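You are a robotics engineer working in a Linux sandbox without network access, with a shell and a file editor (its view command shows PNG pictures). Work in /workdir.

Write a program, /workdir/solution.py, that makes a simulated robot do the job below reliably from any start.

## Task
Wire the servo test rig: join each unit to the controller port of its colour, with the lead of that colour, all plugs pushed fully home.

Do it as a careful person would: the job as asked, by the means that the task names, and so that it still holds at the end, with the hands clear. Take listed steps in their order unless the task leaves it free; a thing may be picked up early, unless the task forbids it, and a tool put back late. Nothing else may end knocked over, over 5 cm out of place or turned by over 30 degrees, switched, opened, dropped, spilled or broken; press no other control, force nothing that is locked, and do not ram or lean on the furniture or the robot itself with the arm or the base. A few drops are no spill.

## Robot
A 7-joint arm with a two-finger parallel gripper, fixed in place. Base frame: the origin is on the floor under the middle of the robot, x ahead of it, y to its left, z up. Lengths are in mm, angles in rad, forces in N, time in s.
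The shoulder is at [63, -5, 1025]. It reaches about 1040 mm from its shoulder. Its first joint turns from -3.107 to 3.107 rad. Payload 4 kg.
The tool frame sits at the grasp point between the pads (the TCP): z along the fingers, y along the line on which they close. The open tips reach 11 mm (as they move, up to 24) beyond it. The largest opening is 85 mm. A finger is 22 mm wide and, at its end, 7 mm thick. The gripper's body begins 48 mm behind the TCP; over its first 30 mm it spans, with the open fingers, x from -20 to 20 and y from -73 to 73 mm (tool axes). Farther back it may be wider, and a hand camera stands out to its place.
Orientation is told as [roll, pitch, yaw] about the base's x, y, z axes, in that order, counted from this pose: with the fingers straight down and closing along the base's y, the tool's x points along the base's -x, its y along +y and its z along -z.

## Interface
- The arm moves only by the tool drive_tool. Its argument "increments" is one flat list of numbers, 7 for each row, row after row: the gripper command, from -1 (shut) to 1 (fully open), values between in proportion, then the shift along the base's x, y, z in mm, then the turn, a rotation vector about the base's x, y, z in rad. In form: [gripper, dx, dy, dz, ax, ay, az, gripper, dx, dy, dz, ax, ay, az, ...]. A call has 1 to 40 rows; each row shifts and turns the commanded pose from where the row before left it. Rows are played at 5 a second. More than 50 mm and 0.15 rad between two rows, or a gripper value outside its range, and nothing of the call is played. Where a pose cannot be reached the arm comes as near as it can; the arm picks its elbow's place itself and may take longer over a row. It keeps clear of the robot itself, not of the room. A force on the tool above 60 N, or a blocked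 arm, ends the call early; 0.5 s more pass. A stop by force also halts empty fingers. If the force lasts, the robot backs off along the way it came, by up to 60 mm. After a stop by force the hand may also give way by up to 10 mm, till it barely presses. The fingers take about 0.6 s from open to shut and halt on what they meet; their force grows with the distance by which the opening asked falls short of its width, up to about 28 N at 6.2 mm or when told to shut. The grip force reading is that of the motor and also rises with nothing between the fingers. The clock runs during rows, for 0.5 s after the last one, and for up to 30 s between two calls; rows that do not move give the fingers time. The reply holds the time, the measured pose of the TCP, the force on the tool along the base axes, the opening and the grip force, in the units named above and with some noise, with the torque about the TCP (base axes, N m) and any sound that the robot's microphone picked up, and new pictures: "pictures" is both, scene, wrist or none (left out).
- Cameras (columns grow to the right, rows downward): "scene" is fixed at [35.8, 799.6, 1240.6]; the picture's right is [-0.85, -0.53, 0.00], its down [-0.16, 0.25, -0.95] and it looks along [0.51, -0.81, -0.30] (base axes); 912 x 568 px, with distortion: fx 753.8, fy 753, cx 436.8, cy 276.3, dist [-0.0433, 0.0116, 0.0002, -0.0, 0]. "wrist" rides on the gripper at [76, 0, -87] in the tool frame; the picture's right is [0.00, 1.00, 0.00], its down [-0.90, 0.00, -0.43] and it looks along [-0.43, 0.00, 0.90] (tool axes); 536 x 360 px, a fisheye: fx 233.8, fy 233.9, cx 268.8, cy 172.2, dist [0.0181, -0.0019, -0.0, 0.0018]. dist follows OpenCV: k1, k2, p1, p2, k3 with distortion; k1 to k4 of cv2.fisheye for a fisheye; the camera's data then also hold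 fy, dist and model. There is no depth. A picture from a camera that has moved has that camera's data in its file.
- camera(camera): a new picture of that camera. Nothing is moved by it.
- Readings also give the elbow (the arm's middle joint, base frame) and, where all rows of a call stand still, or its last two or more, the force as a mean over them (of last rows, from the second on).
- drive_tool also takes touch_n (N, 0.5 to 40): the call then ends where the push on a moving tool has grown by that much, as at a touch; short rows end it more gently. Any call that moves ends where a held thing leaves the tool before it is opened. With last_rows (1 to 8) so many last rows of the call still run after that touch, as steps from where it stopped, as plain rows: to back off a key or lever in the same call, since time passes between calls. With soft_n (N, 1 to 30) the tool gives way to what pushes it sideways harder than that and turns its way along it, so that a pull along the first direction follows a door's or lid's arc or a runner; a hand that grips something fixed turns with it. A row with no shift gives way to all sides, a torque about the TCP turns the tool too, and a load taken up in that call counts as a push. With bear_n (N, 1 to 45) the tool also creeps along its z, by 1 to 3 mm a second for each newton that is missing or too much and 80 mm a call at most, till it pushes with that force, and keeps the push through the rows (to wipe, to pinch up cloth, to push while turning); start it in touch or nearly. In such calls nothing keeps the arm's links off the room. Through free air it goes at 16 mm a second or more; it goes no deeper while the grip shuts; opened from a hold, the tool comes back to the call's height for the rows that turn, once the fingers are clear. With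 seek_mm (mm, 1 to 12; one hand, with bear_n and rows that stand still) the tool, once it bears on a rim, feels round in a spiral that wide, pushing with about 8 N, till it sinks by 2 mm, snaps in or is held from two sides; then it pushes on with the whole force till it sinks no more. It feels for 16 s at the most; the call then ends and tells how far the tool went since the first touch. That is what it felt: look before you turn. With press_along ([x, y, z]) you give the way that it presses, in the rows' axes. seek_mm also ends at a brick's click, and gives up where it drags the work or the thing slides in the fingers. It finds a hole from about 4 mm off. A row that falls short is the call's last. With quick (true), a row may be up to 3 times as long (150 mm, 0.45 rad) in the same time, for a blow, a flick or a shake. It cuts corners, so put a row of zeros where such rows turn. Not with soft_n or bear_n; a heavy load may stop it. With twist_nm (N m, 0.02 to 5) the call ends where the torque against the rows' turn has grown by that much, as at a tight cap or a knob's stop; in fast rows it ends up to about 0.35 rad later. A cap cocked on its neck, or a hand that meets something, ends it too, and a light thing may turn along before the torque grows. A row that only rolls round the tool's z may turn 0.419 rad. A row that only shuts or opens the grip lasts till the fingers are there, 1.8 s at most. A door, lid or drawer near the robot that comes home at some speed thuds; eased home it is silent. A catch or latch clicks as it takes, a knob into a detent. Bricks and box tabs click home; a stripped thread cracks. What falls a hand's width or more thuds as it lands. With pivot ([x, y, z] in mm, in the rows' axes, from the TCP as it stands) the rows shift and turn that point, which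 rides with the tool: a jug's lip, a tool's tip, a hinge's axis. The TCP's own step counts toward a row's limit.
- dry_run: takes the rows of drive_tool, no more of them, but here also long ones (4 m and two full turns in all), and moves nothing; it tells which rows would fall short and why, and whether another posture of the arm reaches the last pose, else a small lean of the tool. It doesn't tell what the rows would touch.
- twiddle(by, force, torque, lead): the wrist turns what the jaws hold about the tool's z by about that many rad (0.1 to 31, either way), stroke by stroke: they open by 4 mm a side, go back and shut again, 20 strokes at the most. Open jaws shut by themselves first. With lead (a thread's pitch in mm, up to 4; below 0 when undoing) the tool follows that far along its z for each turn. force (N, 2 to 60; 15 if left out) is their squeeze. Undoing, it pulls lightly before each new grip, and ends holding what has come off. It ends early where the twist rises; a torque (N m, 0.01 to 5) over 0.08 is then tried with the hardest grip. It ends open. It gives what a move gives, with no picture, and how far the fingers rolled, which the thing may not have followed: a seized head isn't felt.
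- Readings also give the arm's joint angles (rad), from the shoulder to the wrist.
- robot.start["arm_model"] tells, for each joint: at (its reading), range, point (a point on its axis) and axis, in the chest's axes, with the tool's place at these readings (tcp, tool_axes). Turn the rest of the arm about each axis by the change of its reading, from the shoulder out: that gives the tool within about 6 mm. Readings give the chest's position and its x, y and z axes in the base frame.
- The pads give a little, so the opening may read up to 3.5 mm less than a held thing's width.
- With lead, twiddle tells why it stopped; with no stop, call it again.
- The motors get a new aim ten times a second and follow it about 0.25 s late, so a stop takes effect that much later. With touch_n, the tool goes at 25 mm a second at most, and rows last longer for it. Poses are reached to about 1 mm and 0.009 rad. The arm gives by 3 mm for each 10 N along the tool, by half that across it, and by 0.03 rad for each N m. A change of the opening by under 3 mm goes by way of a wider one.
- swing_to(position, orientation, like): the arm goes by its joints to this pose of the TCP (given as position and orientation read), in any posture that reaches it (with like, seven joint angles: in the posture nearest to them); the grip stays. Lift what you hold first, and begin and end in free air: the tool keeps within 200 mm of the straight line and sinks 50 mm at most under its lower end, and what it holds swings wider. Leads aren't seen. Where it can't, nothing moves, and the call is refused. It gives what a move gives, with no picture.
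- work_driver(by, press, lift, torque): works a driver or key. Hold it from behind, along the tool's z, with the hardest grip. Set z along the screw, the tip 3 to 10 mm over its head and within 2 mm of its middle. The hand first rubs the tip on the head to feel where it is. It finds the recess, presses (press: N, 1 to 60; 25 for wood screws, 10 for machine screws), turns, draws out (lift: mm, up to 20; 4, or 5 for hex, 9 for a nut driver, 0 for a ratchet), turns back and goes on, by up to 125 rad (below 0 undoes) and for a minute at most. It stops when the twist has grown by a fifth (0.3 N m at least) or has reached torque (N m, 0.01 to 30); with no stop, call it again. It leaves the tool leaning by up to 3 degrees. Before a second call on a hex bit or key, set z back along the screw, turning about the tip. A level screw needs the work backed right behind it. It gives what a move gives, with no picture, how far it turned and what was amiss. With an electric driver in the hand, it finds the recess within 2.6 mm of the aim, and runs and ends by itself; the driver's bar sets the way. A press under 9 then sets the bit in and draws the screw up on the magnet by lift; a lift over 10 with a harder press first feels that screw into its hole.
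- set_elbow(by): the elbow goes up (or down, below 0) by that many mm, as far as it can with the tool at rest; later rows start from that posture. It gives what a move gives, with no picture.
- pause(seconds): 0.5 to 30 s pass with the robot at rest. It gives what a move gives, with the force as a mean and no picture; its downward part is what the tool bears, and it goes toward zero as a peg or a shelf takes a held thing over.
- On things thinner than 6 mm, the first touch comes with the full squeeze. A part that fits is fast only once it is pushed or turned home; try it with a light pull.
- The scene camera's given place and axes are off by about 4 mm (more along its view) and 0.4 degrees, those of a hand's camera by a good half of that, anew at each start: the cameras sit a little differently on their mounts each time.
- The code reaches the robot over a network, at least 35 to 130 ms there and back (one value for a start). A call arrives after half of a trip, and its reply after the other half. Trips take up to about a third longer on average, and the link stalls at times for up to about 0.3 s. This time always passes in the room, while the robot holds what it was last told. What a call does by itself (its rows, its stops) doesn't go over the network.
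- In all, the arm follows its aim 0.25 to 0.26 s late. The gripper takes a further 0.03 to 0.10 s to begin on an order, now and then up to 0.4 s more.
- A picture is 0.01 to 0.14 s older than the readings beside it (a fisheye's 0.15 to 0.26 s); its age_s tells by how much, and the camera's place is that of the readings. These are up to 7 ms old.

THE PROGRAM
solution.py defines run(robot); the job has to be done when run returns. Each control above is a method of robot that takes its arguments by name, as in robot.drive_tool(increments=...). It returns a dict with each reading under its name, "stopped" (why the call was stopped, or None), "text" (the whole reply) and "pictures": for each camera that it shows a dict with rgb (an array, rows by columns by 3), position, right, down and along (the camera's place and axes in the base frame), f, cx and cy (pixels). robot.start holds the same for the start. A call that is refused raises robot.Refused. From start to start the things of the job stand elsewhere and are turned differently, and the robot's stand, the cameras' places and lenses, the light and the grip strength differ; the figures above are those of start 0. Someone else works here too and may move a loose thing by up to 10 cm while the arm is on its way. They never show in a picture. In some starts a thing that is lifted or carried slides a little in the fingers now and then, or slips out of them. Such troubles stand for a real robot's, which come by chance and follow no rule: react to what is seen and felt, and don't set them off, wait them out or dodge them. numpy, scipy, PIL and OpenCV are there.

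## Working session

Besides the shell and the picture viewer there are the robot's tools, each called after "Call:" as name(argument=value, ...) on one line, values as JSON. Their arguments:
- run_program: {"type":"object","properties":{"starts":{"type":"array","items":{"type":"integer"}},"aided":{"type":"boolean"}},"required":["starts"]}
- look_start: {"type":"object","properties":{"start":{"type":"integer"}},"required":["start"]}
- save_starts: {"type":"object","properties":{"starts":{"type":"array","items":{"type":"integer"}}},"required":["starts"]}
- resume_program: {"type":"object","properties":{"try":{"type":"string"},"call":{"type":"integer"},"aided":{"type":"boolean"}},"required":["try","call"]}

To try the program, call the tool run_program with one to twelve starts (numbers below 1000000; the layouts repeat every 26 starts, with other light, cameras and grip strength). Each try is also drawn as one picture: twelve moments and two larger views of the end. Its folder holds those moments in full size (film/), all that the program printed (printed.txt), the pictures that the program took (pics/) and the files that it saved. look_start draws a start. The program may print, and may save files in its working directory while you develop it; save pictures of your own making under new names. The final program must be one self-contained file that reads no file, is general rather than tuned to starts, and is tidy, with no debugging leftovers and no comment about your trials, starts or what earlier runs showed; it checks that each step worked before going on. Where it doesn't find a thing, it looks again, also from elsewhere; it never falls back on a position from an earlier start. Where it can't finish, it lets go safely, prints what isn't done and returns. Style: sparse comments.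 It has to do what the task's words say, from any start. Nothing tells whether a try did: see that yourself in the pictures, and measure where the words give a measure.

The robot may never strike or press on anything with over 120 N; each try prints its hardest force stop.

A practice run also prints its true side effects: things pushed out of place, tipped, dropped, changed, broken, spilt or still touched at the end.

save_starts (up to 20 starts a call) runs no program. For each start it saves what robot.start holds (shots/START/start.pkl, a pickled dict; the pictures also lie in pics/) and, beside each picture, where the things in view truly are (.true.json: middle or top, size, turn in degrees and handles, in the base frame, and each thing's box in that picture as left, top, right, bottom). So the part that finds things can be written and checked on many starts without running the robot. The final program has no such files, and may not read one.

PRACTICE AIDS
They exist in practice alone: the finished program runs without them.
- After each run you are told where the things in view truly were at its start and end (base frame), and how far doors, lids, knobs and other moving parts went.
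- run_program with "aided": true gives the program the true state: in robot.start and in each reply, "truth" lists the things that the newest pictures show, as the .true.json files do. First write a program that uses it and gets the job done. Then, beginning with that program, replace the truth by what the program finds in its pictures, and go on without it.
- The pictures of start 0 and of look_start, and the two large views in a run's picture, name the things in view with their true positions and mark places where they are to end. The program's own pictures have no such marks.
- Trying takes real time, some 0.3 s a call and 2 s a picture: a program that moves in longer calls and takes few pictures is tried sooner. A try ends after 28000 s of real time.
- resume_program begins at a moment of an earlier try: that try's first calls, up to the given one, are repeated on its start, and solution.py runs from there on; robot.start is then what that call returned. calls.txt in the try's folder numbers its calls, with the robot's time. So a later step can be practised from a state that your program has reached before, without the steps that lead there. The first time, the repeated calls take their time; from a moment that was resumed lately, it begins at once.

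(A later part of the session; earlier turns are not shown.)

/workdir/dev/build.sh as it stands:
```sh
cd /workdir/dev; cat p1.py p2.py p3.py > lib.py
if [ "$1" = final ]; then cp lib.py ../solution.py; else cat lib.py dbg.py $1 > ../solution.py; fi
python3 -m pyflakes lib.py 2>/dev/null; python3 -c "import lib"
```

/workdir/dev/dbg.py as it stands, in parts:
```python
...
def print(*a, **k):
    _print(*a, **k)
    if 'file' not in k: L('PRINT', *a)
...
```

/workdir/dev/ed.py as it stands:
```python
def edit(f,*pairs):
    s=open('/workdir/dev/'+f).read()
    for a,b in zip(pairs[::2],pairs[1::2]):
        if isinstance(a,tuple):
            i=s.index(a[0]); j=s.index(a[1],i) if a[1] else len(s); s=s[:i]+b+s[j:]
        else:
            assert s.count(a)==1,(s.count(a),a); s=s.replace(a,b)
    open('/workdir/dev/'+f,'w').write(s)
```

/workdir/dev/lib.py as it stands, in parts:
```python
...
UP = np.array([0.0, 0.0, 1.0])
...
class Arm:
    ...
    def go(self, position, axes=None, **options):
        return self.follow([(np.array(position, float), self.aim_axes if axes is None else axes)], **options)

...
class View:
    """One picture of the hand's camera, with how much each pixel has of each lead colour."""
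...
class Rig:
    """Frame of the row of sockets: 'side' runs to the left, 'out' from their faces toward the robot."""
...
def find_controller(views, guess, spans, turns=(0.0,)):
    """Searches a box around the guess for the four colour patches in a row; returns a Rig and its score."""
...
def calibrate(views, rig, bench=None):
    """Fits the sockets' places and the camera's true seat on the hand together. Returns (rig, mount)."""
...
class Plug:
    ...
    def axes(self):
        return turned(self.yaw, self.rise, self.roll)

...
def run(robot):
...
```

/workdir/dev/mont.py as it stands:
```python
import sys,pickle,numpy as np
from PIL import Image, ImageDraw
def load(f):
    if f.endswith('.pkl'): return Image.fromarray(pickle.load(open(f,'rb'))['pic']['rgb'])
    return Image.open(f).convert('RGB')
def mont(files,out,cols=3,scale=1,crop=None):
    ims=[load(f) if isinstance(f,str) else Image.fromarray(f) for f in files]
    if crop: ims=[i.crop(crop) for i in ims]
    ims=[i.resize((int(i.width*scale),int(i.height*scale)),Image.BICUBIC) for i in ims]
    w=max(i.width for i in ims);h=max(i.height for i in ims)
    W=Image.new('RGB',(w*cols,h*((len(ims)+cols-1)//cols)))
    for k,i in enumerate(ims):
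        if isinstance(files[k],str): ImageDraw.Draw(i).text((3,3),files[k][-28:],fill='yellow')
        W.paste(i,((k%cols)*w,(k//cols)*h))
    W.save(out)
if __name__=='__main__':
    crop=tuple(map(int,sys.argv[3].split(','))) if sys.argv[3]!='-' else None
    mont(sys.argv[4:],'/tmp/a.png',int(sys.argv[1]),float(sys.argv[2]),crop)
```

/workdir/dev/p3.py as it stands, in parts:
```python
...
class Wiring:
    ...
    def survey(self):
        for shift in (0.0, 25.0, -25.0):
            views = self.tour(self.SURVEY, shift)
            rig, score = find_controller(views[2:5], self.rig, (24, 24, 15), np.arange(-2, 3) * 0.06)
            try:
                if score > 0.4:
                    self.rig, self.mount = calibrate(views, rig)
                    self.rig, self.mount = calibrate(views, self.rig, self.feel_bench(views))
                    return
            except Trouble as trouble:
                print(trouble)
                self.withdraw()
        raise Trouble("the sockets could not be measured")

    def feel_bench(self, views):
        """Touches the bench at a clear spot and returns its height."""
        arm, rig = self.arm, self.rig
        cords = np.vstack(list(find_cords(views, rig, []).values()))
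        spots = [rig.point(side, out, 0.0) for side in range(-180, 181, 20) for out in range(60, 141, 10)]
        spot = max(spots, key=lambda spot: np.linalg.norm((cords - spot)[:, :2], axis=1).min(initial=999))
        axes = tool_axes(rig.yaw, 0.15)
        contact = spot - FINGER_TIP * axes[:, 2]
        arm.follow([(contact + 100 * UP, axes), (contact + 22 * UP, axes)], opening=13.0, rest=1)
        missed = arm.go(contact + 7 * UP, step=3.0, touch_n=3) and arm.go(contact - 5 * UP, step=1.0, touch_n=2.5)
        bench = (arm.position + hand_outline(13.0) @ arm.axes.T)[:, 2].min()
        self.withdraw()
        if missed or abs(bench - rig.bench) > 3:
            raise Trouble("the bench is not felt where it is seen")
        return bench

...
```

Call:
run_program(starts=[400010,400011,400012,400013,400014,400015,400016,400017,400018,400019,400020,400021])

```text
start 400010: the program ran to its end; ended at 484 s after 232 calls; force stops 0; side effects: none; picture: runs/024_start400010/film.png
truly, at the start (base frame, mm): green lead middle [547.0, 267.0, 853.0]; green plug middle [552.0, 413.0, 856.0], turned 7.0 degrees; green plug middle [518.0, 122.0, 856.0], turned -11.0 degrees; yellow lead middle [532.0, 245.0, 856.0]; yellow plug middle [499.0, 391.0, 856.0], turned 8.0 degrees; yellow plug middle [573.0, 102.0, 856.0], turned 8.0 degrees; blue lead middle [497.0, -170.0, 853.0]; blue plug middle [508.0, -23.0, 856.0], turned -4.0 degrees; blue plug middle [487.0, -316.0, 856.0], turned -4.0 degrees; red lead middle [585.0, -147.0, 853.0]; red plug middle [585.0, -1.0, 856.0], turned 0.0 degrees; red plug middle [586.0, -294.0, 856.0], turned 0.0 degrees
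truly, at the end (base frame, mm): green lead middle [534.0, 189.0, 869.0]; green plug middle [602.0, 280.0, 880.0], turned -90.0 degrees; green plug middle [602.0, 103.0, 880.0], turned 90.0 degrees; yellow lead middle [525.0, 121.0, 871.0]; yellow plug middle [602.0, 188.0, 880.0], turned -90.0 degrees; yellow plug middle [602.0, 61.0, 880.0], turned 90.0 degrees; blue lead middle [524.0, -40.0, 870.0]; blue plug middle [599.0, 19.0, 880.0], turned -90.0 degrees; blue plug middle [599.0, -108.0, 880.0], turned 90.0 degrees; red lead middle [534.0, -109.0, 870.0]; red plug middle [600.0, -23.0, 880.0], turned -90.0 degrees; red plug middle [600.0, -200.0, 880.0], turned 90.0 degrees; wire cutters middle [803.0, 252.0, 855.0], turned -21.0 degrees; wire cutters handle middle [802.0, 284.0, 856.0], turned to -0.0 degrees (shut 0.0, open 22.0); camera tripod middle [955.0, 261.0, 1115.0], turned -39.0 degrees
truly, parts that move: wire cutters handle turns from 0 (shut) to 22 (open) degrees: -0 at the start, -0 to -0 on the way, -0 at the end
All four leads are plugged in.

start 400011: the program ran to its end; ended at 507 s after 251 calls; force stops 0; side effects: none; picture: runs/024_start400011/film.png
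truly, at the start (base frame, mm): green lead middle [581.0, 334.0, 853.0]; green plug middle [573.0, 483.0, 856.0], turned 3.0 degrees; green plug middle [588.0, 185.0, 856.0], turned 3.0 degrees; yellow lead middle [514.0, 395.0, 853.0]; yellow plug middle [532.0, 542.0, 856.0], turned -7.0 degrees; yellow plug middle [496.0, 247.0, 856.0], turned -7.0 degrees; blue lead middle [504.0, -69.0, 853.0]; blue plug middle [505.0, 78.0, 856.0], turned 0.0 degrees; blue plug middle [499.0, -215.0, 856.0], turned -3.0 degrees; red lead middle [532.0, 33.0, 853.0]; red plug middle [521.0, 179.0, 856.0], turned 5.0 degrees; red plug middle [544.0, -114.0, 856.0], turned 5.0 degrees
truly, at the end (base frame, mm): green lead middle [537.0, 288.0, 864.0]; green plug middle [602.0, 380.0, 880.0], turned -90.0 degrees; green plug middle [602.0, 203.0, 880.0], turned 90.0 degrees; yellow lead middle [525.0, 220.0, 870.0]; yellow plug middle [602.0, 288.0, 880.0], turned -91.0 degrees; yellow plug middle [602.0, 161.0, 880.0], turned 90.0 degrees; blue lead middle [524.0, 60.0, 870.0]; blue plug middle [599.0, 119.0, 880.0], turned -90.0 degrees; blue plug middle [599.0, -8.0, 880.0], turned 90.0 degrees; red lead middle [534.0, -8.0, 871.0]; red plug middle [600.0, 77.0, 880.0], turned -90.0 degrees; red plug middle [600.0, -100.0, 880.0], turned 90.0 degrees
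truly, parts that move: wire cutters handle turns from 0 (shut) to 22 (open) degrees: -0 at the start, -0 to -0 on the way, -0 at the end
moving the green plug into the open
All four leads are plugged in.

start 400012: the program ran to its end; ended at 462 s after 219 calls; force stops 0; side effects: none; picture: runs/024_start400012/film.png
truly, at the start (base frame, mm): green lead middle [693.0, 206.0, 853.0]; green plug middle [709.0, 354.0, 856.0], turned -6.0 degrees; green plug middle [676.0, 58.0, 856.0], turned -6.0 degrees; yellow lead middle [604.0, 225.0, 853.0]; yellow plug middle [620.0, 373.0, 856.0], turned -6.0 degrees; yellow plug middle [589.0, 76.0, 856.0], turned -6.0 degrees; blue lead middle [595.0, -191.0, 853.0]; blue plug middle [581.0, -45.0, 856.0], turned 5.0 degrees; blue plug middle [609.0, -336.0, 856.0], turned 5.0 degrees; red lead middle [662.0, -158.0, 853.0]; red plug middle [639.0, -13.0, 856.0], turned 9.0 degrees; red plug middle [686.0, -303.0, 856.0], turned 9.0 degrees
truly, at the end (base frame, mm): green lead middle [634.0, 139.0, 869.0]; green plug middle [702.0, 230.0, 880.0], turned -90.0 degrees; green plug middle [702.0, 53.0, 880.0], turned 90.0 degrees; yellow lead middle [625.0, 69.0, 869.0]; yellow plug middle [702.0, 138.0, 880.0], turned -90.0 degrees; yellow plug middle [702.0, 11.0, 880.0], turned 90.0 degrees; blue lead middle [624.0, -90.0, 870.0]; blue plug middle [699.0, -31.0, 880.0], turned -90.0 degrees; blue plug middle [699.0, -158.0, 880.0], turned 90.0 degrees; red lead middle [634.0, -158.0, 871.0]; red plug middle [700.0, -73.0, 880.0], turned -90.0 degrees; red plug middle [700.0, -250.0, 880.0], turned 89.0 degrees; wire cutters middle [903.0, 202.0, 855.0], turned -21.0 degrees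; wire cutters handle middle [902.0, 234.0, 856.0], turned to -0.0 degrees (shut 0.0, open 22.0); camera tripod middle [1055.0, 211.0, 1115.0], turned -39.0 degrees
truly, parts that move: wire cutters handle turns from 0 (shut) to 22 (open) degrees: -0 at the start, -0 to -0 on the way, -0 at the end
All four leads are plugged in.

start 400013: the program ran to its end; ended at 496 s after 236 calls; force stops 0; side effects: none; picture: runs/024_start400013/film.png
truly, at the start (base frame, mm): green lead middle [612.0, 206.0, 853.0]; green plug middle [617.0, 355.0, 856.0], turned -2.0 degrees; green plug middle [606.0, 57.0, 856.0], turned -2.0 degrees; yellow lead middle [552.0, 260.0, 853.0]; yellow plug middle [579.0, 407.0, 856.0], turned -10.0 degrees; yellow plug middle [526.0, 113.0, 856.0], turned -10.0 degrees; blue lead middle [556.0, -185.0, 853.0]; blue plug middle [557.0, -38.0, 856.0], turned -1.0 degrees; blue plug middle [554.0, -331.0, 856.0], turned -1.0 degrees; red lead middle [632.0, -177.0, 853.0]; red plug middle [609.0, -32.0, 856.0], turned 9.0 degrees; red plug middle [656.0, -321.0, 856.0], turned 9.0 degrees
truly, at the end (base frame, mm): green lead middle [584.0, 188.0, 871.0]; green plug middle [652.0, 280.0, 880.0], turned -90.0 degrees; green plug middle [652.0, 103.0, 880.0], turned 90.0 degrees; yellow lead middle [574.0, 119.0, 870.0]; yellow plug middle [652.0, 188.0, 880.0], turned -90.0 degrees; yellow plug middle [652.0, 61.0, 880.0], turned 90.0 degrees; blue lead middle [575.0, -40.0, 869.0]; blue plug middle [649.0, 19.0, 880.0], turned -90.0 degrees; blue plug middle [649.0, -108.0, 880.0], turned 90.0 degrees; red lead middle [584.0, -109.0, 869.0]; red plug middle [650.0, -23.0, 880.0], turned -90.0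 degrees; red plug middle [650.0, -200.0, 880.0], turned 90.0 degrees; wire cutters middle [853.0, 252.0, 855.0], turned -21.0 degrees; wire cutters handle middle [852.0, 284.0, 856.0], turned to -0.0 degrees (shut 0.0, open 22.0); camera tripod middle [1005.0, 261.0, 1115.0], turned -39.0 degrees
truly, parts that move: wire cutters handle turns from 0 (shut) to 22 (open) degrees: -0 at the start, -0 to -0 on the way, -0 at the end
the bench is not felt where it is seen
All four leads are plugged in.

start 400014: the program ran to its end; ended at 469 s after 239 calls; force stops 0; side effects: none; picture: runs/024_start400014/film.png
truly, at the start (base frame, mm): green lead middle [642.0, 118.0, 853.0]; green plug middle [643.0, 267.0, 856.0], turned -1.0 degrees; green plug middle [640.0, -31.0, 856.0], turned -1.0 degrees; yellow lead middle [578.0, 128.0, 853.0]; yellow plug middle [573.0, 277.0, 856.0], turned 2.0 degrees; yellow plug middle [585.0, -21.0, 856.0], turned 2.0 degrees; blue lead middle [583.0, -267.0, 853.0]; blue plug middle [585.0, -121.0, 856.0], turned -1.0 degrees; blue plug middle [580.0, -414.0, 856.0], turned -1.0 degrees; red lead middle [660.0, -281.0, 853.0]; red plug middle [675.0, -135.0, 856.0], turned -5.0 degrees; red plug middle [647.0, -427.0, 856.0], turned -5.0 degrees
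truly, at the end (base frame, mm): green lead middle [634.0, 88.0, 870.0]; green plug middle [702.0, 180.0, 880.0], turned -90.0 degrees; green plug middle [702.0, 3.0, 880.0], turned 90.0 degrees; yellow lead middle [624.0, 19.0, 870.0]; yellow plug middle [702.0, 88.0, 880.0], turned -90.0 degrees; yellow plug middle [702.0, -39.0, 880.0], turned 90.0 degrees; blue lead middle [625.0, -140.0, 869.0]; blue plug middle [699.0, -81.0, 880.0], turned -90.0 degrees; blue plug middle [699.0, -208.0, 880.0], turned 90.0 degrees; red lead middle [635.0, -209.0, 869.0]; red plug middle [700.0, -123.0, 880.0], turned -90.0 degrees; red plug middle [700.0, -300.0, 880.0], turned 90.0 degrees; wire cutters middle [903.0, 152.0, 855.0], turned -21.0 degrees; wire cutters handle middle [902.0, 184.0, 856.0], turned to -0.0 degrees (shut 0.0, open 22.0); camera tripod middle [1055.0, 161.0, 1115.0], turned -39.0 degrees
truly, parts that move: wire cutters handle turns from 0 (shut) to 22 (open) degrees: -0 at the start, -0 to -0 on the way, -0 at the end
All four leads are plugged in.

start 400015: the program ran to its end; ended at 476 s after 229 calls; force stops 0; side effects: none; picture: runs/024_start400015/film.png
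truly, at the start (base frame, mm): green lead middle [591.0, 324.0, 853.0]; green plug middle [586.0, 472.0, 856.0], turned 2.0 degrees; green plug middle [594.0, 174.0, 856.0], turned 2.0 degrees; yellow lead middle [545.0, 287.0, 853.0]; yellow plug middle [541.0, 436.0, 856.0], turned 2.0 degrees; yellow plug middle [550.0, 138.0, 856.0], turned 2.0 degrees; blue lead middle [534.0, -113.0, 853.0]; blue plug middle [530.0, 33.0, 856.0], turned 1.0 degrees; blue plug middle [538.0, -259.0, 856.0], turned 1.0 degrees; red lead middle [589.0, -70.0, 853.0]; red plug middle [589.0, 76.0, 856.0], turned 0.0 degrees; red plug middle [590.0, -217.0, 856.0], turned 0.0 degrees
truly, at the end (base frame, mm): green lead middle [584.0, 239.0, 869.0]; green plug middle [652.0, 330.0, 880.0], turned -90.0 degrees; green plug middle [652.0, 153.0, 880.0], turned 90.0 degrees; yellow lead middle [575.0, 169.0, 870.0]; yellow plug middle [652.0, 238.0, 880.0], turned -90.0 degrees; yellow plug middle [652.0, 111.0, 880.0], turned 90.0 degrees; blue lead middle [574.0, 10.0, 870.0]; blue plug middle [649.0, 69.0, 880.0], turned -90.0 degrees; blue plug middle [649.0, -58.0, 880.0], turned 90.0 degrees; red lead middle [584.0, -59.0, 871.0]; red plug middle [650.0, 27.0, 880.0], turned -90.0 degrees; red plug middle [650.0, -150.0, 880.0], turned 90.0 degrees; wire cutters middle [853.0, 302.0, 855.0], turned -21.0 degrees; wire cutters handle middle [852.0, 334.0, 856.0], turned to -0.0 degrees (shut 0.0, open 22.0); camera tripod middle [1005.0, 311.0, 1115.0], turned -39.0 degrees
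truly, parts that move: wire cutters handle turns from 0 (shut) to 22 (open) degrees: -0 at the start, -0 to -0 on the way, -0 at the end
All four leads are plugged in.

start 400016: the program ran to its end; ended at 478 s after 230 calls; force stops 0; side effects: none; picture: runs/024_start400016/film.png
truly, at the start (base frame, mm): green lead middle [514.0, 229.0, 855.0]; green plug middle [544.0, 375.0, 856.0], turned -9.0 degrees; green plug middle [483.0, 84.0, 856.0], turned -8.0 degrees; yellow lead middle [519.0, 301.0, 853.0]; yellow plug middle [518.0, 450.0, 856.0], turned -1.0 degrees; yellow plug middle [521.0, 152.0, 856.0], turned -1.0 degrees; blue lead middle [462.0, -176.0, 853.0]; blue plug middle [460.0, -29.0, 856.0], turned 1.0 degrees; blue plug middle [463.0, -322.0, 856.0], turned 1.0 degrees; red lead middle [518.0, -138.0, 853.0]; red plug middle [516.0, 9.0, 856.0], turned 1.0 degrees; red plug middle [522.0, -285.0, 856.0], turned 1.0 degrees; wire cutters middle [753.0, 252.0, 855.0], turned -21.0 degrees
truly, at the end (base frame, mm): green lead middle [484.0, 193.0, 876.0]; green plug middle [552.0, 280.0, 880.0], turned 90.0 degrees; green plug middle [552.0, 103.0, 880.0], turned -90.0 degrees; yellow lead middle [474.0, 122.0, 870.0]; yellow plug middle [552.0, 188.0, 880.0], turned -90.0 degrees; yellow plug middle [552.0, 61.0, 880.0], turned 90.0 degrees; blue lead middle [474.0, -40.0, 870.0]; blue plug middle [550.0, 19.0, 880.0], turned -90.0 degrees; blue plug middle [549.0, -108.0, 880.0], turned 90.0 degrees; red lead middle [484.0, -109.0, 869.0]; red plug middle [550.0, -23.0, 880.0], turned -90.0 degrees; red plug middle [550.0, -200.0, 880.0], turned 90.0 degrees
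truly, parts that move: wire cutters handle turns from 0 (shut) to 22 (open) degrees: -0 at the start, -0 to -0 on the way, -0 at the end
All four leads are plugged in.

start 400017: the program ran to its end; ended at 479 s after 230 calls; force stops 0; side effects: none; picture: runs/024_start400017/film.png
truly, at the start (base frame, mm): green lead middle [613.0, 275.0, 853.0]; green plug middle [603.0, 424.0, 856.0], turned 4.0 degrees; green plug middle [622.0, 126.0, 856.0], turned 4.0 degrees; yellow lead middle [542.0, 304.0, 853.0]; yellow plug middle [552.0, 453.0, 856.0], turned -4.0 degrees; yellow plug middle [534.0, 155.0, 856.0], turned -4.0 degrees; blue lead middle [537.0, -154.0, 853.0]; blue plug middle [537.0, -8.0, 856.0], turned 0.0 degrees; blue plug middle [538.0, -301.0, 856.0], turned 0.0 degrees; red lead middle [588.0, -145.0, 853.0]; red plug middle [572.0, 1.0, 856.0], turned 6.0 degrees; red plug middle [604.0, -291.0, 856.0], turned 6.0 degrees
truly, at the end (base frame, mm): green lead middle [584.0, 238.0, 870.0]; green plug middle [652.0, 330.0, 880.0], turned -90.0 degrees; green plug middle [652.0, 153.0, 880.0], turned 90.0 degrees; yellow lead middle [575.0, 169.0, 870.0]; yellow plug middle [652.0, 238.0, 880.0], turned -90.0 degrees; yellow plug middle [652.0, 111.0, 880.0], turned 90.0 degrees; blue lead middle [574.0, 10.0, 870.0]; blue plug middle [650.0, 69.0, 880.0], turned -90.0 degrees; blue plug middle [649.0, -58.0, 880.0], turned 90.0 degrees; red lead middle [584.0, -59.0, 871.0]; red plug middle [650.0, 27.0, 880.0], turned -90.0 degrees; red plug middle [650.0, -150.0, 880.0], turned 90.0 degrees; wire cutters middle [853.0, 302.0, 855.0], turned -21.0 degrees; wire cutters handle middle [852.0, 334.0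, 856.0], turned to -0.0 degrees (shut 0.0, open 22.0); camera tripod middle [1005.0, 311.0, 1115.0], turned -39.0 degrees
truly, parts that move: wire cutters handle turns from 0 (shut) to 22 (open) degrees: -0 at the start, -0 to -0 on the way, -0 at the end
All four leads are plugged in.

start 400018: the program ran to its end; ended at 470 s after 225 calls; force stops 0; side effects: none; picture: runs/024_start400018/film.png
truly, at the start (base frame, mm): green lead middle [625.0, 284.0, 853.0]; green plug middle [642.0, 432.0, 856.0], turned -7.0 degrees; green plug middle [607.0, 136.0, 856.0], turned -7.0 degrees; yellow lead middle [529.0, 274.0, 853.0]; yellow plug middle [533.0, 423.0, 856.0], turned -1.0 degrees; yellow plug middle [526.0, 125.0, 856.0], turned -1.0 degrees; blue lead middle [557.0, -148.0, 853.0]; blue plug middle [556.0, -2.0, 856.0], turned 0.0 degrees; blue plug middle [558.0, -295.0, 856.0], turned 0.0 degrees; red lead middle [610.0, -141.0, 853.0]; red plug middle [624.0, 5.0, 856.0], turned -5.0 degrees; red plug middle [597.0, -287.0, 856.0], turned -5.0 degrees
truly, at the end (base frame, mm): green lead middle [585.0, 189.0, 866.0]; green plug middle [652.0, 280.0, 880.0], turned -90.0 degrees; green plug middle [652.0, 103.0, 880.0], turned 90.0 degrees; yellow lead middle [575.0, 119.0, 869.0]; yellow plug middle [652.0, 188.0, 880.0], turned -90.0 degrees; yellow plug middle [652.0, 61.0, 880.0], turned 90.0 degrees; blue lead middle [574.0, -40.0, 870.0]; blue plug middle [649.0, 19.0, 880.0], turned -90.0 degrees; blue plug middle [649.0, -108.0, 880.0], turned 90.0 degrees; red lead middle [584.0, -109.0, 870.0]; red plug middle [650.0, -23.0, 880.0], turned -90.0 degrees; red plug middle [650.0, -200.0, 880.0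], turned 90.0 degrees
truly, parts that move: wire cutters handle turns from 0 (shut) to 22 (open) degrees: -0 at the start, -0 to -0 on the way, -0 at the end
All four leads are plugged in.

start 400019: the program ran to its end; ended at 488 s after 240 calls; force stops 0; side effects: none; picture: runs/024_start400019/film.png
truly, at the start (base frame, mm): green lead middle [551.0, 256.0, 853.0]; green plug middle [534.0, 403.0, 856.0], turned 6.0 degrees; green plug middle [567.0, 107.0, 856.0], turned 6.0 degrees; yellow lead middle [492.0, 282.0, 853.0]; yellow plug middle [485.0, 431.0, 856.0], turned 3.0 degrees; yellow plug middle [500.0, 133.0, 856.0], turned 3.0 degrees; blue lead middle [496.0, -126.0, 853.0]; blue plug middle [510.0, 20.0, 856.0], turned -5.0 degrees; blue plug middle [483.0, -272.0, 856.0], turned -5.0 degrees; red lead middle [576.0, -125.0, 853.0]; red plug middle [578.0, 22.0, 856.0], turned -1.0 degrees; red plug middle [575.0, -271.0, 856.0], turned -1.0 degrees
truly, at the end (base frame, mm): green lead middle [534.0, 189.0, 870.0]; green plug middle [602.0, 280.0, 880.0], turned -90.0 degrees; green plug middle [602.0, 103.0, 880.0], turned 90.0 degrees; yellow lead middle [525.0, 119.0, 869.0]; yellow plug middle [602.0, 188.0, 880.0], turned -90.0 degrees; yellow plug middle [602.0, 61.0, 880.0], turned 90.0 degrees; blue lead middle [524.0, -40.0, 871.0]; blue plug middle [599.0, 19.0, 880.0], turned -90.0 degrees; blue plug middle [600.0, -108.0, 880.0], turned 90.0 degrees; red lead middle [534.0, -109.0, 871.0]; red plug middle [600.0, -23.0, 880.0], turned -90.0 degrees; red plug middle [600.0, -200.0, 880.0], turned 90.0 degrees; wire cutters middle [803.0, 252.0, 855.0], turned -21.0 degrees; wire cutters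 handle middle [802.0, 284.0, 856.0], turned to -0.0 degrees (shut 0.0, open 22.0); camera tripod middle [955.0, 262.0, 1115.0], turned -39.0 degrees
truly, parts that move: wire cutters handle turns from 0 (shut) to 22 (open) degrees: -0 at the start, -0 to -0 on the way, -0 at the end
All four leads are plugged in.

start 400020: the program ran to its end; ended at 555 s after 253 calls; force stops 0; side effects: none; picture: runs/024_start400020/film.png
truly, at the start (base frame, mm): green lead middle [664.0, 115.0, 853.0]; green plug middle [653.0, 264.0, 856.0], turned 4.0 degrees; green plug middle [673.0, -33.0, 856.0], turned 4.0 degrees; yellow lead middle [611.0, 155.0, 853.0]; yellow plug middle [596.0, 303.0, 856.0], turned 6.0 degrees; yellow plug middle [627.0, 7.0, 856.0], turned 6.0 degrees; blue lead middle [605.0, -303.0, 853.0]; blue plug middle [606.0, -156.0, 856.0], turned 0.0 degrees; blue plug middle [605.0, -449.0, 856.0], turned 0.0 degrees; red lead middle [640.0, -238.0, 853.0]; red plug middle [640.0, -92.0, 856.0], turned 0.0 degrees; red plug middle [640.0, -385.0, 856.0], turned 0.0 degrees
truly, at the end (base frame, mm): green lead middle [634.0, 89.0, 869.0]; green plug middle [702.0, 180.0, 880.0], turned -90.0 degrees; green plug middle [702.0, 3.0, 880.0], turned 90.0 degrees; yellow lead middle [625.0, 19.0, 869.0]; yellow plug middle [702.0, 88.0, 880.0], turned -90.0 degrees; yellow plug middle [702.0, -39.0, 880.0], turned 90.0 degrees; blue lead middle [624.0, -140.0, 868.0]; blue plug middle [699.0, -81.0, 879.0], turned -90.0 degrees; blue plug middle [699.0, -208.0, 880.0], turned 90.0 degrees; red lead middle [634.0, -209.0, 869.0]; red plug middle [700.0, -123.0, 880.0], turned -89.0 degrees; red plug middle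 [700.0, -300.0, 880.0], turned 90.0 degrees; wire cutters middle [903.0, 152.0, 855.0], turned -21.0 degrees; wire cutters handle middle [902.0, 184.0, 856.0], turned to -0.0 degrees (shut 0.0, open 22.0); camera tripod middle [1055.0, 161.0, 1115.0], turned -39.0 degrees
truly, parts that move: wire cutters handle turns from 0 (shut) to 22 (open) degrees: -0 at the start, -0 to -0 on the way, -0 at the end
moving the green plug into the open
All four leads are plugged in.

start 400021: the program ran to its end; ended at 459 s after 216 calls; force stops 0; side effects: none; picture: runs/024_start400021/film.png
truly, at the start (base frame, mm): green lead middle [627.0, 187.0, 853.0]; green plug middle [618.0, 336.0, 856.0], turned 3.0 degrees; green plug middle [634.0, 38.0, 856.0], turned 3.0 degrees; yellow lead middle [572.0, 305.0, 853.0]; yellow plug middle [566.0, 454.0, 856.0], turned 2.0 degrees; yellow plug middle [578.0, 156.0, 856.0], turned 2.0 degrees; blue lead middle [543.0, -165.0, 853.0]; blue plug middle [534.0, -18.0, 856.0], turned 7.0 degrees; blue plug middle [542.0, -311.0, 856.0], turned -3.0 degrees; red lead middle [589.0, -67.0, 853.0]; red plug middle [542.0, 72.0, 856.0], turned 19.0 degrees; red plug middle [637.0, -205.0, 856.0], turned 19.0 degrees
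truly, at the end (base frame, mm): green lead middle [599.0, 226.0, 868.0]; green plug middle [652.0, 330.0, 880.0], turned -91.0 degrees; green plug middle [652.0, 153.0, 880.0], turned 90.0 degrees; yellow lead middle [579.0, 189.0, 865.0]; yellow plug middle [652.0, 238.0, 880.0], turned -90.0 degrees; yellow plug middle [652.0, 111.0, 880.0], turned 90.0 degrees; blue lead middle [574.0, 10.0, 870.0]; blue plug middle [650.0, 69.0, 880.0], turned -90.0 degrees; blue plug middle [649.0, -58.0, 880.0], turned 90.0 degrees; red lead middle [584.0, -59.0, 872.0]; red plug middle [650.0, 27.0, 880.0], turned -90.0 degrees; red plug middle [650.0, -150.0, 880.0], turned 90.0 degrees; wire cutters middle [853.0, 302.0, 855.0], turned -21.0 degrees; wire cutters handle middle [852.0, 334.0, 856.0], turned to -0.0 degrees (shut 0.0, open 22.0); camera tripod middle [1005.0, 311.0, 1115.0], turned -39.0 degrees
truly, parts that move: wire cutters handle turns from 0 (shut) to 22 (open) degrees: -0 at the start, -0 to -0 on the way, -0 at the end
All four leads are plugged in.
```

View /workdir/runs/024_start400013/film.png

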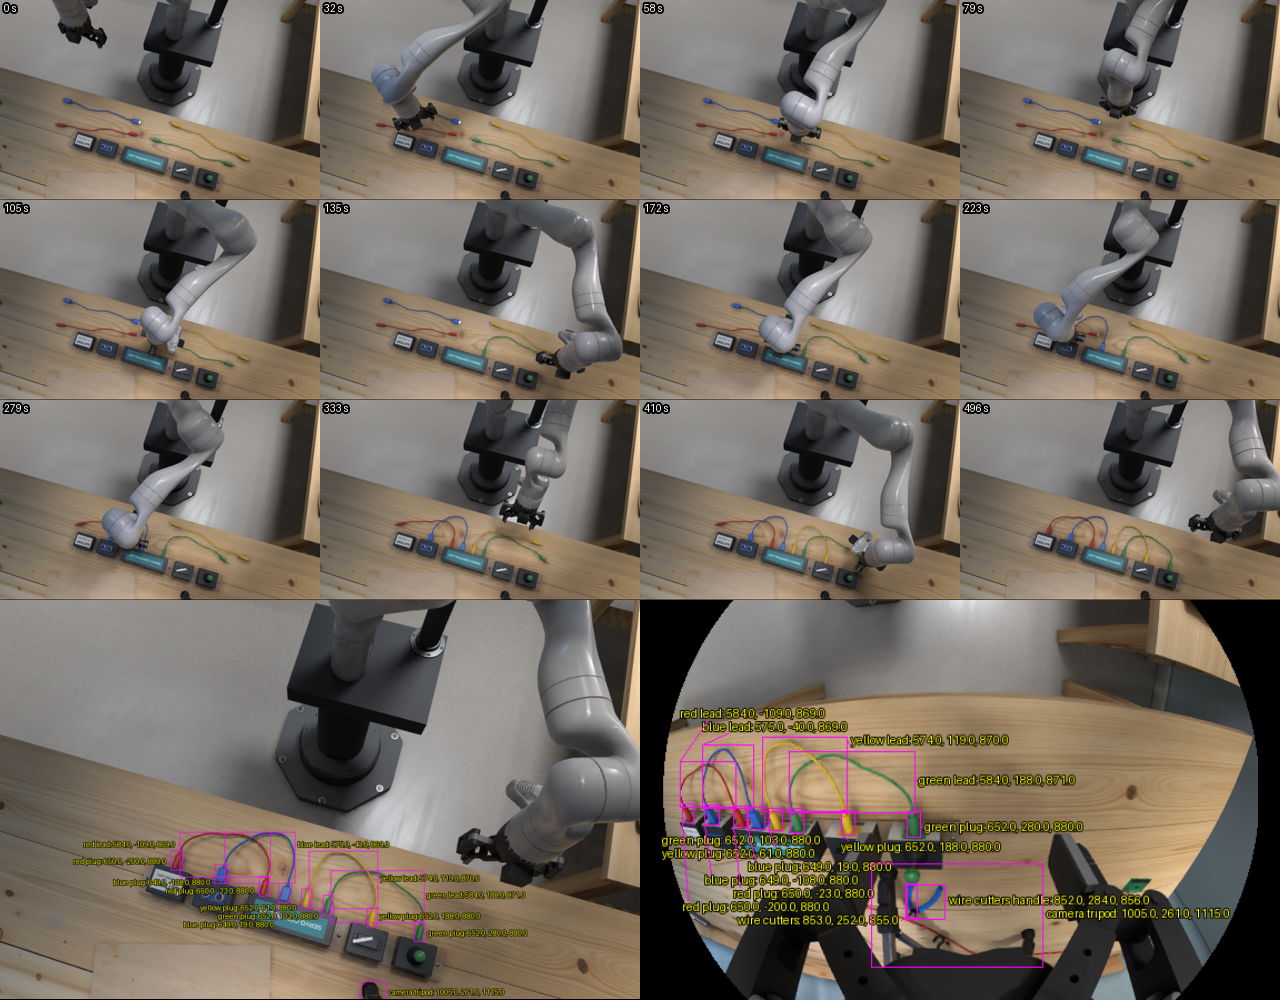

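```bash
cd /workdir/runs/024_start400013; ls . pics | head -40; sed -n 1,50p calls.txt | tr '\n' ';'; cat pics/$(ls pics | grep json | sed -n 5p)
```

```text
.:
calls.txt
film
film.png
pics
printed.txt
solution.py

pics:
000_scene.json
000_scene.png
000_wrist.json
000_wrist.png
003_wrist.json
003_wrist.png
004_wrist.json
004_wrist.png
005_wrist.json
005_wrist.png
007_wrist.json
007_wrist.png
008_wrist.json
008_wrist.png
010_wrist.json
010_wrist.png
011_wrist.json
011_wrist.png
012_wrist.json
012_wrist.png
014_wrist.json
014_wrist.png
022_wrist.json
022_wrist.png
023_wrist.json
023_wrist.png
025_wrist.json
025_wrist.png
026_wrist.json
026_wrist.png
028_wrist.json
1 11.8 s swing_to;2 13.4 s drive_tool;3 15.3 s drive_tool;4 18.5 s drive_tool;5 20.7 s drive_tool;6 23.8 s drive_tool;7 26.1 s drive_tool;8 28.4 s drive_tool;9 31.5 s drive_tool;10 33.7 s drive_tool;11 41.2 s drive_tool;12 42.8 s drive_tool;13 45.8 s drive_tool;14 47.2 s drive_tool;15 48.0 s drive_tool;16 50.2 s drive_tool;17 52.4 s drive_tool;18 55.5 s drive_tool;19 57.8 s drive_tool;20 60.1 s drive_tool;21 63.2 s drive_tool;22 65.5 s drive_tool;23 73.7 s drive_tool;24 75.2 s drive_tool;25 77.5 s drive_tool;26 78.9 s drive_tool;27 83.9 s drive_tool;28 86.0 s drive_tool;29 88.1 s drive_tool;30 90.1 s drive_tool;31 92.3 s drive_tool;32 99.2 s drive_tool;33 100.6 s drive_tool;34 102.6 s drive_tool;35 105.3 s drive_tool;36 107.1 s drive_tool;37 112.4 s drive_tool;38 114.4 s drive_tool;39 115.4 s drive_tool;40 116.4 s drive_tool;41 117.3 s drive_tool;42 118.3 s drive_tool;43 119.3 s drive_tool;44 120.9 s drive_tool;45 122.3 s drive_tool;46 123.8 s drive_tool;47 125.2 s drive_tool;48 126.6 s drive_tool;49 127.8 s drive_tool;50 128.8 s drive_tool;{"position": [512.7, 258.8, 1024.4], "right": [0.0003, 1.0, 0.0], "down":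 [0.6263, -0.0001, 0.7797], "along": [0.7797, -0.0002, -0.6263], "f": 233.8, "cx": 268.8, "cy": 172.2, "fy": 233.9, "dist": [0.0181, -0.0019, -0.0, 0.0018], "model": "fisheye", "age_s": 0.227}
```

```bash
cd /workdir/dev; cat ld.py | head -30; cat > sv.py <<'E'
import sys,glob,json,numpy as np,cv2
from lib import *
np.set_printoptions(precision=2,suppress=True,linewidth=150)
def load(f):
    d=json.load(open(f)); d['rgb']=cv2.imread(f[:-4]+'png')[...,::-1].copy(); return d
def survey(run,first=3):
    fs=sorted(glob.glob(run+'/pics/*_wrist.json'))
    m=np.zeros(6)
    ov=[View(load(f),m) for f in fs[1:3]]
    rig,score=find_controller(ov, Rig([660, 40, 880], 0.0), (220, 160, 45))
    views=[View(load(f),m,85.,ov[0].wood) for f in fs[first:first+7]]
    r2,s2=find_controller(views[2:5], rig, (24, 24, 15), np.arange(-2, 3) * 0.06)
    r3,mount=calibrate(views,r2)
    r4,m4=calibrate(views,r3,850.)
    print(run.split('/')[-1],round(score,2),round(s2,2),r3.middle,mount[:3],'|',r4.middle,m4[:3],flush=True)
if __name__=='__main__':
    from multiprocessing import Pool
    with Pool(4) as p: p.map(survey,sorted(glob.glob('../runs/'+sys.argv[1]+'*')))
E
nproc; python3 sv.py 024; python3 -c "
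from sv import *
survey('../runs/024_start400013',10)"
```

```text
import pickle,json,glob,numpy as np,cv2
from PIL import Image
from lib import *
from mont import mont
np.set_printoptions(precision=1,suppress=True,linewidth=170)
def pic(f):
    P=json.load(open(f[:-4]+'.json')); P['rgb']=np.array(Image.open(f).convert('RGB')); return P
def wrist(run): return [f for f in sorted(glob.glob(f'/workdir/runs/{run}/pics/*wrist.png'))]
def load(run):
    D=pickle.load(open(f'/workdir/runs/{run}/D.pkl','rb')); c=[d for d in D if d['kind']=='cal'][-1]
    rig=Rig(c['middle'],c['yaw']); rig.sockets=c['sockets']; return D,rig,c['mount']
def views(d,m): return [View(v['pic'],m,v['opening'],v.get('wood',np.array([.15,-.23]))) for v in d['views']]
C=dict(green=(0,160,0),yellow=(230,190,0),blue=(0,60,220),red=(220,0,0))
def plan(d,rig,k=1.0):
    im=np.full((int(215*k),int(1000*k),3),255,'u1')
    def px(P): l=rig.local(P); return np.stack([(500-l[...,0])*k,(l[...,1]+20)*k],-1).astype('i4')
    cv2.line(im,tuple(px(rig.point(-300,0,0)).tolist()),tuple(px(rig.point(300,0,0)).tolist()),(0,0,0))
    for c,P in d['cords'].items():
        for p in px(P): cv2.circle(im,tuple(p.tolist()),int(k),C[c],-1)
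    for p in d['loose']:
        p=Plug(**p); cv2.arrowedLine(im,tuple(px(p.along(-14)).tolist()),tuple(px(p.along(28)).tolist()),(0,0,0))
    cv2.putText(im,f"{d['t']:.0f}",(3,12),0,.45,(0,0,0)); im[-1]=0; im[:,-1]=0
    return im
class FakeArm:
    shoulder=np.array([63,0,1025.]); stretch=Arm.stretch
def stock(d,rig,m=None):
    return Stock(views(d,m) if m is not None else [],[Plug(**p) for p in d['loose']],[seated_plug(rig,k,g) for k,g in d['gaps'].items() if g is not None],d['cords'])
2
024_start400012 0.72 0.74 [712.87 -10.45 880.08] [-3.12  1.11  1.08] | [712.87 -10.45 880.02] [-3.11  1.07  1.1 ]
024_start400011 0.63 0.79 [613.39 139.66 880.94] [-0.18  0.23  1.  ] | [613.39 139.63 879.95] [-0.19 -0.63  1.59]
024_start400013 0.73 0.73 [663.7   39.37 884.99] [-2.    3.56 -3.84] | [663.55  39.42 880.09] [-1.84 -1.44 -1.06]
024_start400010 0.6 0.65 [613.07  40.15 881.49] [ 1.98 -0.41  2.95] | [613.04  40.17 880.08] [ 2.02 -1.76  3.77]
024_start400014 0.75 0.85 [712.84 -59.69 881.33] [-0.37 -0.21 -0.32] | [712.83 -59.68 880.05] [-0.37 -1.32  0.45]
024_start400015 0.77 0.38 [662.72  90.2  882.15] [ 1.87  1.37 10.65] | [662.71  90.23 880.09] [ 1.83 -0.49 11.84]
024_start400016 0.55 0.75 [563.47  39.74 879.02] [ 2.21 -1.87  2.55] | [563.46  39.73 879.96] [ 2.22 -1.06  1.98]
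024_start400017 0.73 0.77 [663.38  90.21 882.03] [ 1.43 -0.59  2.73] | [663.3   90.23 880.08] [ 1.4  -2.51  3.84]
024_start400018 0.8 0.83 [662.45  39.51 880.76] [0.91 0.   0.4 ] | [662.42  39.52 880.07] [ 0.94 -0.61  0.81]
024_start400020 0.78 0.7 [713.28 -60.3  881.86] [ 0.17  0.55 -7.51] | [713.25 -60.33 880.16] [ 0.16 -0.96 -6.51]
024_start400019 0.63 0.57 [612.67  39.82 882.21] [-3.29  5.46 -0.54] | [612.61  39.77 880.16] [-3.29  3.47  0.66]
024_start400021 0.78 0.76 [663.32  89.3  881.24] [ 2.19 -0.47  0.89] | [663.27  89.25 880.07] [ 2.23 -1.58  1.56]
024_start400013 0.73 0.74 [663.28  39.72 881.12] [-2.18 -0.5  -1.34] | [663.24  39.7  880.06] [-2.22 -1.58 -0.74]
```

```bash
cd /workdir/dev; cat > sv2.py <<'E'
import sys,glob,json,numpy as np,cv2
from lib import *
from sv import load
np.set_printoptions(precision=1,suppress=True,linewidth=170)
def chain(P,first=2):
    m=np.zeros(6)
    ov=[View(p,m) for p in P[:2]]
    rig,score=find_controller(ov, Rig([660, 40, 880], 0.0), (220, 160, 45))
    views=[View(p,m,85.,ov[0].wood) for p in P[2:9]]
    r2,s2=find_controller(views[2:5], rig, (24, 24, 15), np.arange(-2, 3) * 0.06)
    try:
        r3,mount=calibrate(views,r2); r4,m4=calibrate(views,r3,850.)
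    except Trouble as t: return rig,score,r2,s2,None,None,str(t)
    return rig,score,r2,s2,r3,r4,m4
def job(run):
    P=[load(f) for f in sorted(glob.glob(run+'/pics/*_wrist.json'))[1:10]]
    *_,true,m=chain(P); rng=np.random.default_rng(int(run[-4:]))
    for k in range(3):
        e=np.r_[rng.normal(0,1,3)*[4,4,9],rng.normal(0,1,3)*0.007]; Q=[]
        for p in P:
            v=View(p,m); q=dict(p); A=Rotation.from_rotvec(e[3:]).as_matrix()@v.axes
            q['position']=v.place+v.axes.T@e[:3]; q['right'],q['down'],q['along']=A; Q.append(q)
        rig,score,r2,s2,r3,r4,m4=chain(Q)
        print(run[-6:],e[:3],np.degrees(e[3:]),f'ov {score:.2f}',rig.middle-true.middle,f's2 {s2:.2f}',r2.middle-true.middle,round(r2.yaw,2),
              m4 if r3 is None else (r3.middle-true.middle, round(max(np.abs(r4.sockets[k]-true.sockets[k]).max() for k in r4.sockets),2)),flush=True)
from multiprocessing import Pool
with Pool(2) as p: p.map(job,sorted(glob.glob('../runs/'+sys.argv[1]+'*')),1)
E
time OMP_NUM_THREADS=1 python3 sv2.py 024
```

```text
400010 [-4.4 -2.9 -7. ] [ 0.1 -0.1  0.1] ov 0.61 [-6.  -4.2  2.9] s2 0.43 [-3.  -4.2 -0.1] 0.0 (array([ 0. , -0. ,  1.3]), np.float64(0.03))
400011 [ 0.1  5.4 11. ] [-0.2 -0.1 -0.2] ov 0.63 [11.6  1.4 -3. ] s2 0.46 [ 20.6  -1.6 -18. ] 0.0 (array([0. , 0. , 1.1]), np.float64(0.04))
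400010 [3.4 3.4 4.3] [-0.2 -0.3 -0.3] ov 0.59 [ 6.   4.8 -3.1] s2 0.56 [ 18.    1.8 -15.1] 0.0 (array([ 0. , -0. ,  1.3]), np.float64(0.04))
400011 [ 2.3 -0.2  6.7] [-0.7  0.6 -0. ] ov 0.61 [ 2.6 -1.6 -6. ] s2 0.71 [ 11.6  -1.6 -18. ] 0.0 (array([0., 0., 1.]), np.float64(0.05))
400011 [ 2.7 -0.5 -3.4] [ 0.2  0.3 -0.1] ov 0.63 [-0.4  1.4  0. ] s2 0.66 [-0.4  1.4  0. ] 0.0 (array([-0. ,  0. ,  1.1]), np.float64(0.04))
400010 [-1.4 -0.2 -8.8] [-0.5  0.1 -0.7] ov 0.53 [-9.  -1.2  5.9] s2 0.48 [ 3.  -1.2 -6.1] 0.0 (array([ 0. , -0. ,  1.4]), np.float64(0.01))
400012 [-0.   4.2  6.7] [ 0.3  0.6 -0.5] ov 0.75 [ 8.1 -4.5 -0. ] s2 0.66 [ 20.1  -4.5 -15. ] 0.0 (array([ 0. , -0. ,  0.1]), np.float64(0.04))
400013 [  7.3 -12.3   8.6] [0.  0.5 0.2] ov 0.74 [ -2.5   2.6 -12.1] s2 0.47 [  9.5   2.6 -27.1] 0.0 (array([ 0.2, -0.1,  4.7]), np.float64(0.05))
400012 [-2.5 -5.3 -1. ] [ 0.4 -0.   0.2] ov 0.72 [-3.9 -1.5 -0. ] s2 0.64 [  5.1  -1.5 -12. ] 0.0 (array([-0., -0., -0.]), np.float64(0.03))
400013 [ 7.3  0.1 -4.6] [ 0.2  0.2 -0.1] ov 0.75 [-2.5  5.6  2.9] s2 0.42 [ 6.5  5.6 -6.1] 0.0 (array([ 0.1, -0.1,  5. ]), np.float64(0.04))
400012 [-7.6  0.6 -8.2] [0.7 0.4 0.4] ov 0.73 [ -3.9 -10.5   9. ] s2 0.38 [11.1 -7.5 -6. ] 0.0 (array([-0. , -0. ,  0.1]), np.float64(0.03))
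400013 [-1.   2.9  6.3] [-0.2 -0.1 -0.7] ov 0.69 [ 6.5 -0.4 -3.1] s2 0.66 [ 18.5  -3.4 -18.1] 0.0 (array([ 0.2, -0.1,  4.9]), np.float64(0.04))
400014 [  2.8  -3.9 -14.2] [-1.2 -0.1  0.5] ov 0.72 [-15.8   2.7  -3.1] s2 0.38 [  2.2   5.7 -12.1] 0.0 (array([0. , 0. , 1.3]), np.float64(0.02))
400015 [-5.7 -3.7  3.5] [-0.2  0.2  0.3] ov 0.74 [-1.7 -9.2 -6.1] s2 0.44 [  7.3  -6.2 -12.1] 0.0 (array([ 0. , -0. ,  1.9]), np.float64(0.03))
400015 [-5.8  4.1 -5.4] [ 0.8  0.3 -0.2] ov 0.74 [ 4.3 -6.2  5.9] s2 0.51 [ 7.3 -6.2 -0.1] 0.0 (array([ 0. , -0. ,  2.1]), np.float64(0.03))
400014 [0.1 2.  9.2] [-0.4  1.1 -0.4] ov 0.73 [ 2.2 -6.3 -3.1] s2 0.61 [ 17.2  -3.3 -18.1] 0.0 (array([ 0. , -0. ,  1.3]), np.float64(0.02))
400015 [0.8 0.9 3. ] [0.6 0.2 0.7] ov 0.69 [ 4.3 -3.2 -0.1] s2 0.74 [ 16.3  -0.2 -15.1] 0.0 (array([ 0. , -0. ,  1.9]), np.float64(0.04))
400014 [ 1.5 11.  -1. ] [ 0.  -0.2  0.1] ov 0.74 [8.2 2.7 5.9] s2 0.70 [17.2 -0.3 -3.1] 0.0 (array([0. , 0. , 1.3]), np.float64(0.03))
400016 [-2.4  2.5  9.4] [ 0.4  0.7 -0.2] ov 0.53 [10.5 -6.7 -3. ] s2 0.53 [ 19.5  -3.7 -18. ] 0.0 (array([-0., -0., -1.]), np.float64(0.03))
400017 [ 4.4  1.4 -4.9] [-0.5 -0.8  0. ] ov 0.74 [-5.3  8.8  2.9] s2 0.40 [ 0.7  8.8 -0.1] 0.0 (array([0.1, 0. , 1.9]), np.float64(0.03))
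400016 [  2.2  -1.5 -12.8] [-0.3  0.1 -0.4] ov 0.54 [-13.5   2.3   9. ] s2 0.34 [ 1.5  2.3 -6. ] 0.0 (array([ 0. ,  0. , -0.9]), np.float64(0.02))
400017 [-3.2 -3.5 -2. ] [-0.  -0.9  0.4] ov 0.70 [-5.3  2.8 -0.1] s2 0.63 [ 0.7 -0.2 -6.1] 0.0 (array([0.1, 0. , 1.8]), np.float64(0.02))
400016 [-0.8  4.5  5.1] [ 0.2  0.1 -0.1] ov 0.56 [ 7.5 -0.7  0. ] s2 0.71 [ 16.5  -0.7 -12. ] 0.0 (array([ 0. , -0. , -0.9]), np.float64(0.03))
400017 [-8.1  7.4  5.3] [-0.2  0.5  0. ] ov 0.72 [  9.7 -12.2  -0.1] s2 0.38 [ 24.7  -9.2 -15.1] 0.0 (array([ 0.1, -0. ,  1.9]), np.float64(0.04))
400018 [-1.7 -4.5  6.1] [-0.4  0.8  0.4] ov 0.78 [  1.6  -9.5 -12.1] s2 0.59 [ 10.6  -6.5 -21.1] 0.0 (array([ 0. , -0. ,  0.6]), np.float64(0.03))
400019 [-1.5  4.   3.7] [-0.2  0.3 -0.6] ov 0.62 [ 3.4 -0.8  2.8] s2 0.71 [ 12.4  -3.8 -12.2] 0.0 (array([0.1, 0. , 2.1]), np.float64(0.05))
400018 [-1.4  2.3 14.5] [ 1.1 -0.4  0.4] ov 0.74 [19.6 -0.5 -6.1] s2 0.43 [ 25.6   2.5 -21.1] 0.0 (array([0. , 0. , 0.5]), np.float64(0.03))
400019 [ 2.4 -2.2  5.7] [ 0.2 -0.3  0.2] ov 0.58 [ 3.4  2.2 -6.2] s2 0.69 [ 15.4   2.2 -21.2] 0.0 (array([0.1, 0.1, 2. ]), np.float64(0.03))
400018 [ 2.1 -1.1  9.8] [ 0.2  0.4 -0.2] ov 0.78 [10.6 -0.5 -9.1] s2 0.66 [ 19.6  -0.5 -24.1] 0.0 (array([ 0. , -0. ,  0.5]), np.float64(0.02))
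400019 [ 1.4 -2.6 18. ] [ 0.3 -0.5 -0.4] ov 0.64 [ 15.4   5.2 -15.2] s2 0.40 [ 24.4   2.2 -30.2] 0.0 (array([0.1, 0.1, 1.9]), np.float64(0.03))
400021 [  1.4   6.  -16.1] [ 0.7 -0.  -0.3] ov 0.76 [-5.3  0.8 17.9] s2 0.34 [ 0.7  0.8 11.9] 0.0 (array([0. , 0.1, 1.1]), np.float64(0.03))
400020 [-1.4  4.8 12.6] [ 0.1  0.2 -0.2] ov 0.77 [10.7 -2.7 -3.2] s2 0.39 [ 22.7   0.3 -18.2] 0.0 (array([0. , 0. , 1.7]), np.float64(0.03))
400021 [-3.2 -4.3 -2. ] [0.3 0.2 0.3] ov 0.76 [-2.3 -5.2 -3.1] s2 0.56 [-2.3 -2.2 -3.1] 0.0 (array([0., 0., 1.]), np.float64(0.03))
400020 [-3.7 -3.6 -9. ] [ 0.4 -0.   0.1] ov 0.76 [-7.3 -5.7  2.8] s2 0.43 [ 1.7 -2.7 -6.2] 0.0 (array([0. , 0. , 1.7]), np.float64(0.05))
400021 [-6.8 -6.3 14. ] [0.4 0.9 0.5] ov 0.75 [  9.7 -11.2 -15.1] s2 0.38 [ 21.7 -11.2 -27.1] 0.0 (array([0., 0., 1.]), np.float64(0.04))
400020 [ -2.6  -4.4 -10.8] [-0.3  0.2  0. ] ov 0.78 [-13.3  -5.7   2.8] s2 0.38 [  4.7  -2.7 -12.2] 0.0 (array([0. , 0. , 1.8]), np.float64(0.03))
real	4m24.579s
user	7m58.511s
sys	0m13.000s
```

```bash
cd /workdir/dev; python3 - <<'E'
from ed import edit
edit('p3.py', '''            rig, score = find_controller(views[2:5], self.rig, (24, 24, 15), np.arange(-2, 3) * 0.06)
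            try:
                if score > 0.4:
                    self.rig, self.mount = calibrate(views, rig)
                    self.rig, self.mount = calibrate(views, self.rig, self.feel_bench(views))
                    return
''','''            rig, _ = find_controller(views[2:5], self.rig, (24, 24, 15), np.arange(-2, 3) * 0.06)
            try:
                self.rig, self.mount = calibrate(views, rig)
                self.rig, self.mount = calibrate(views, self.rig, self.feel_bench(views))
                return
''','arm.go(contact - 5 * UP, step=1.0','arm.go(contact - 10 * UP, step=1.0',
'if missed or abs(bench - rig.bench) > 3:','if missed or bench > rig.bench + 3:')
E
sh build.sh final
```

```text
(no output)
```

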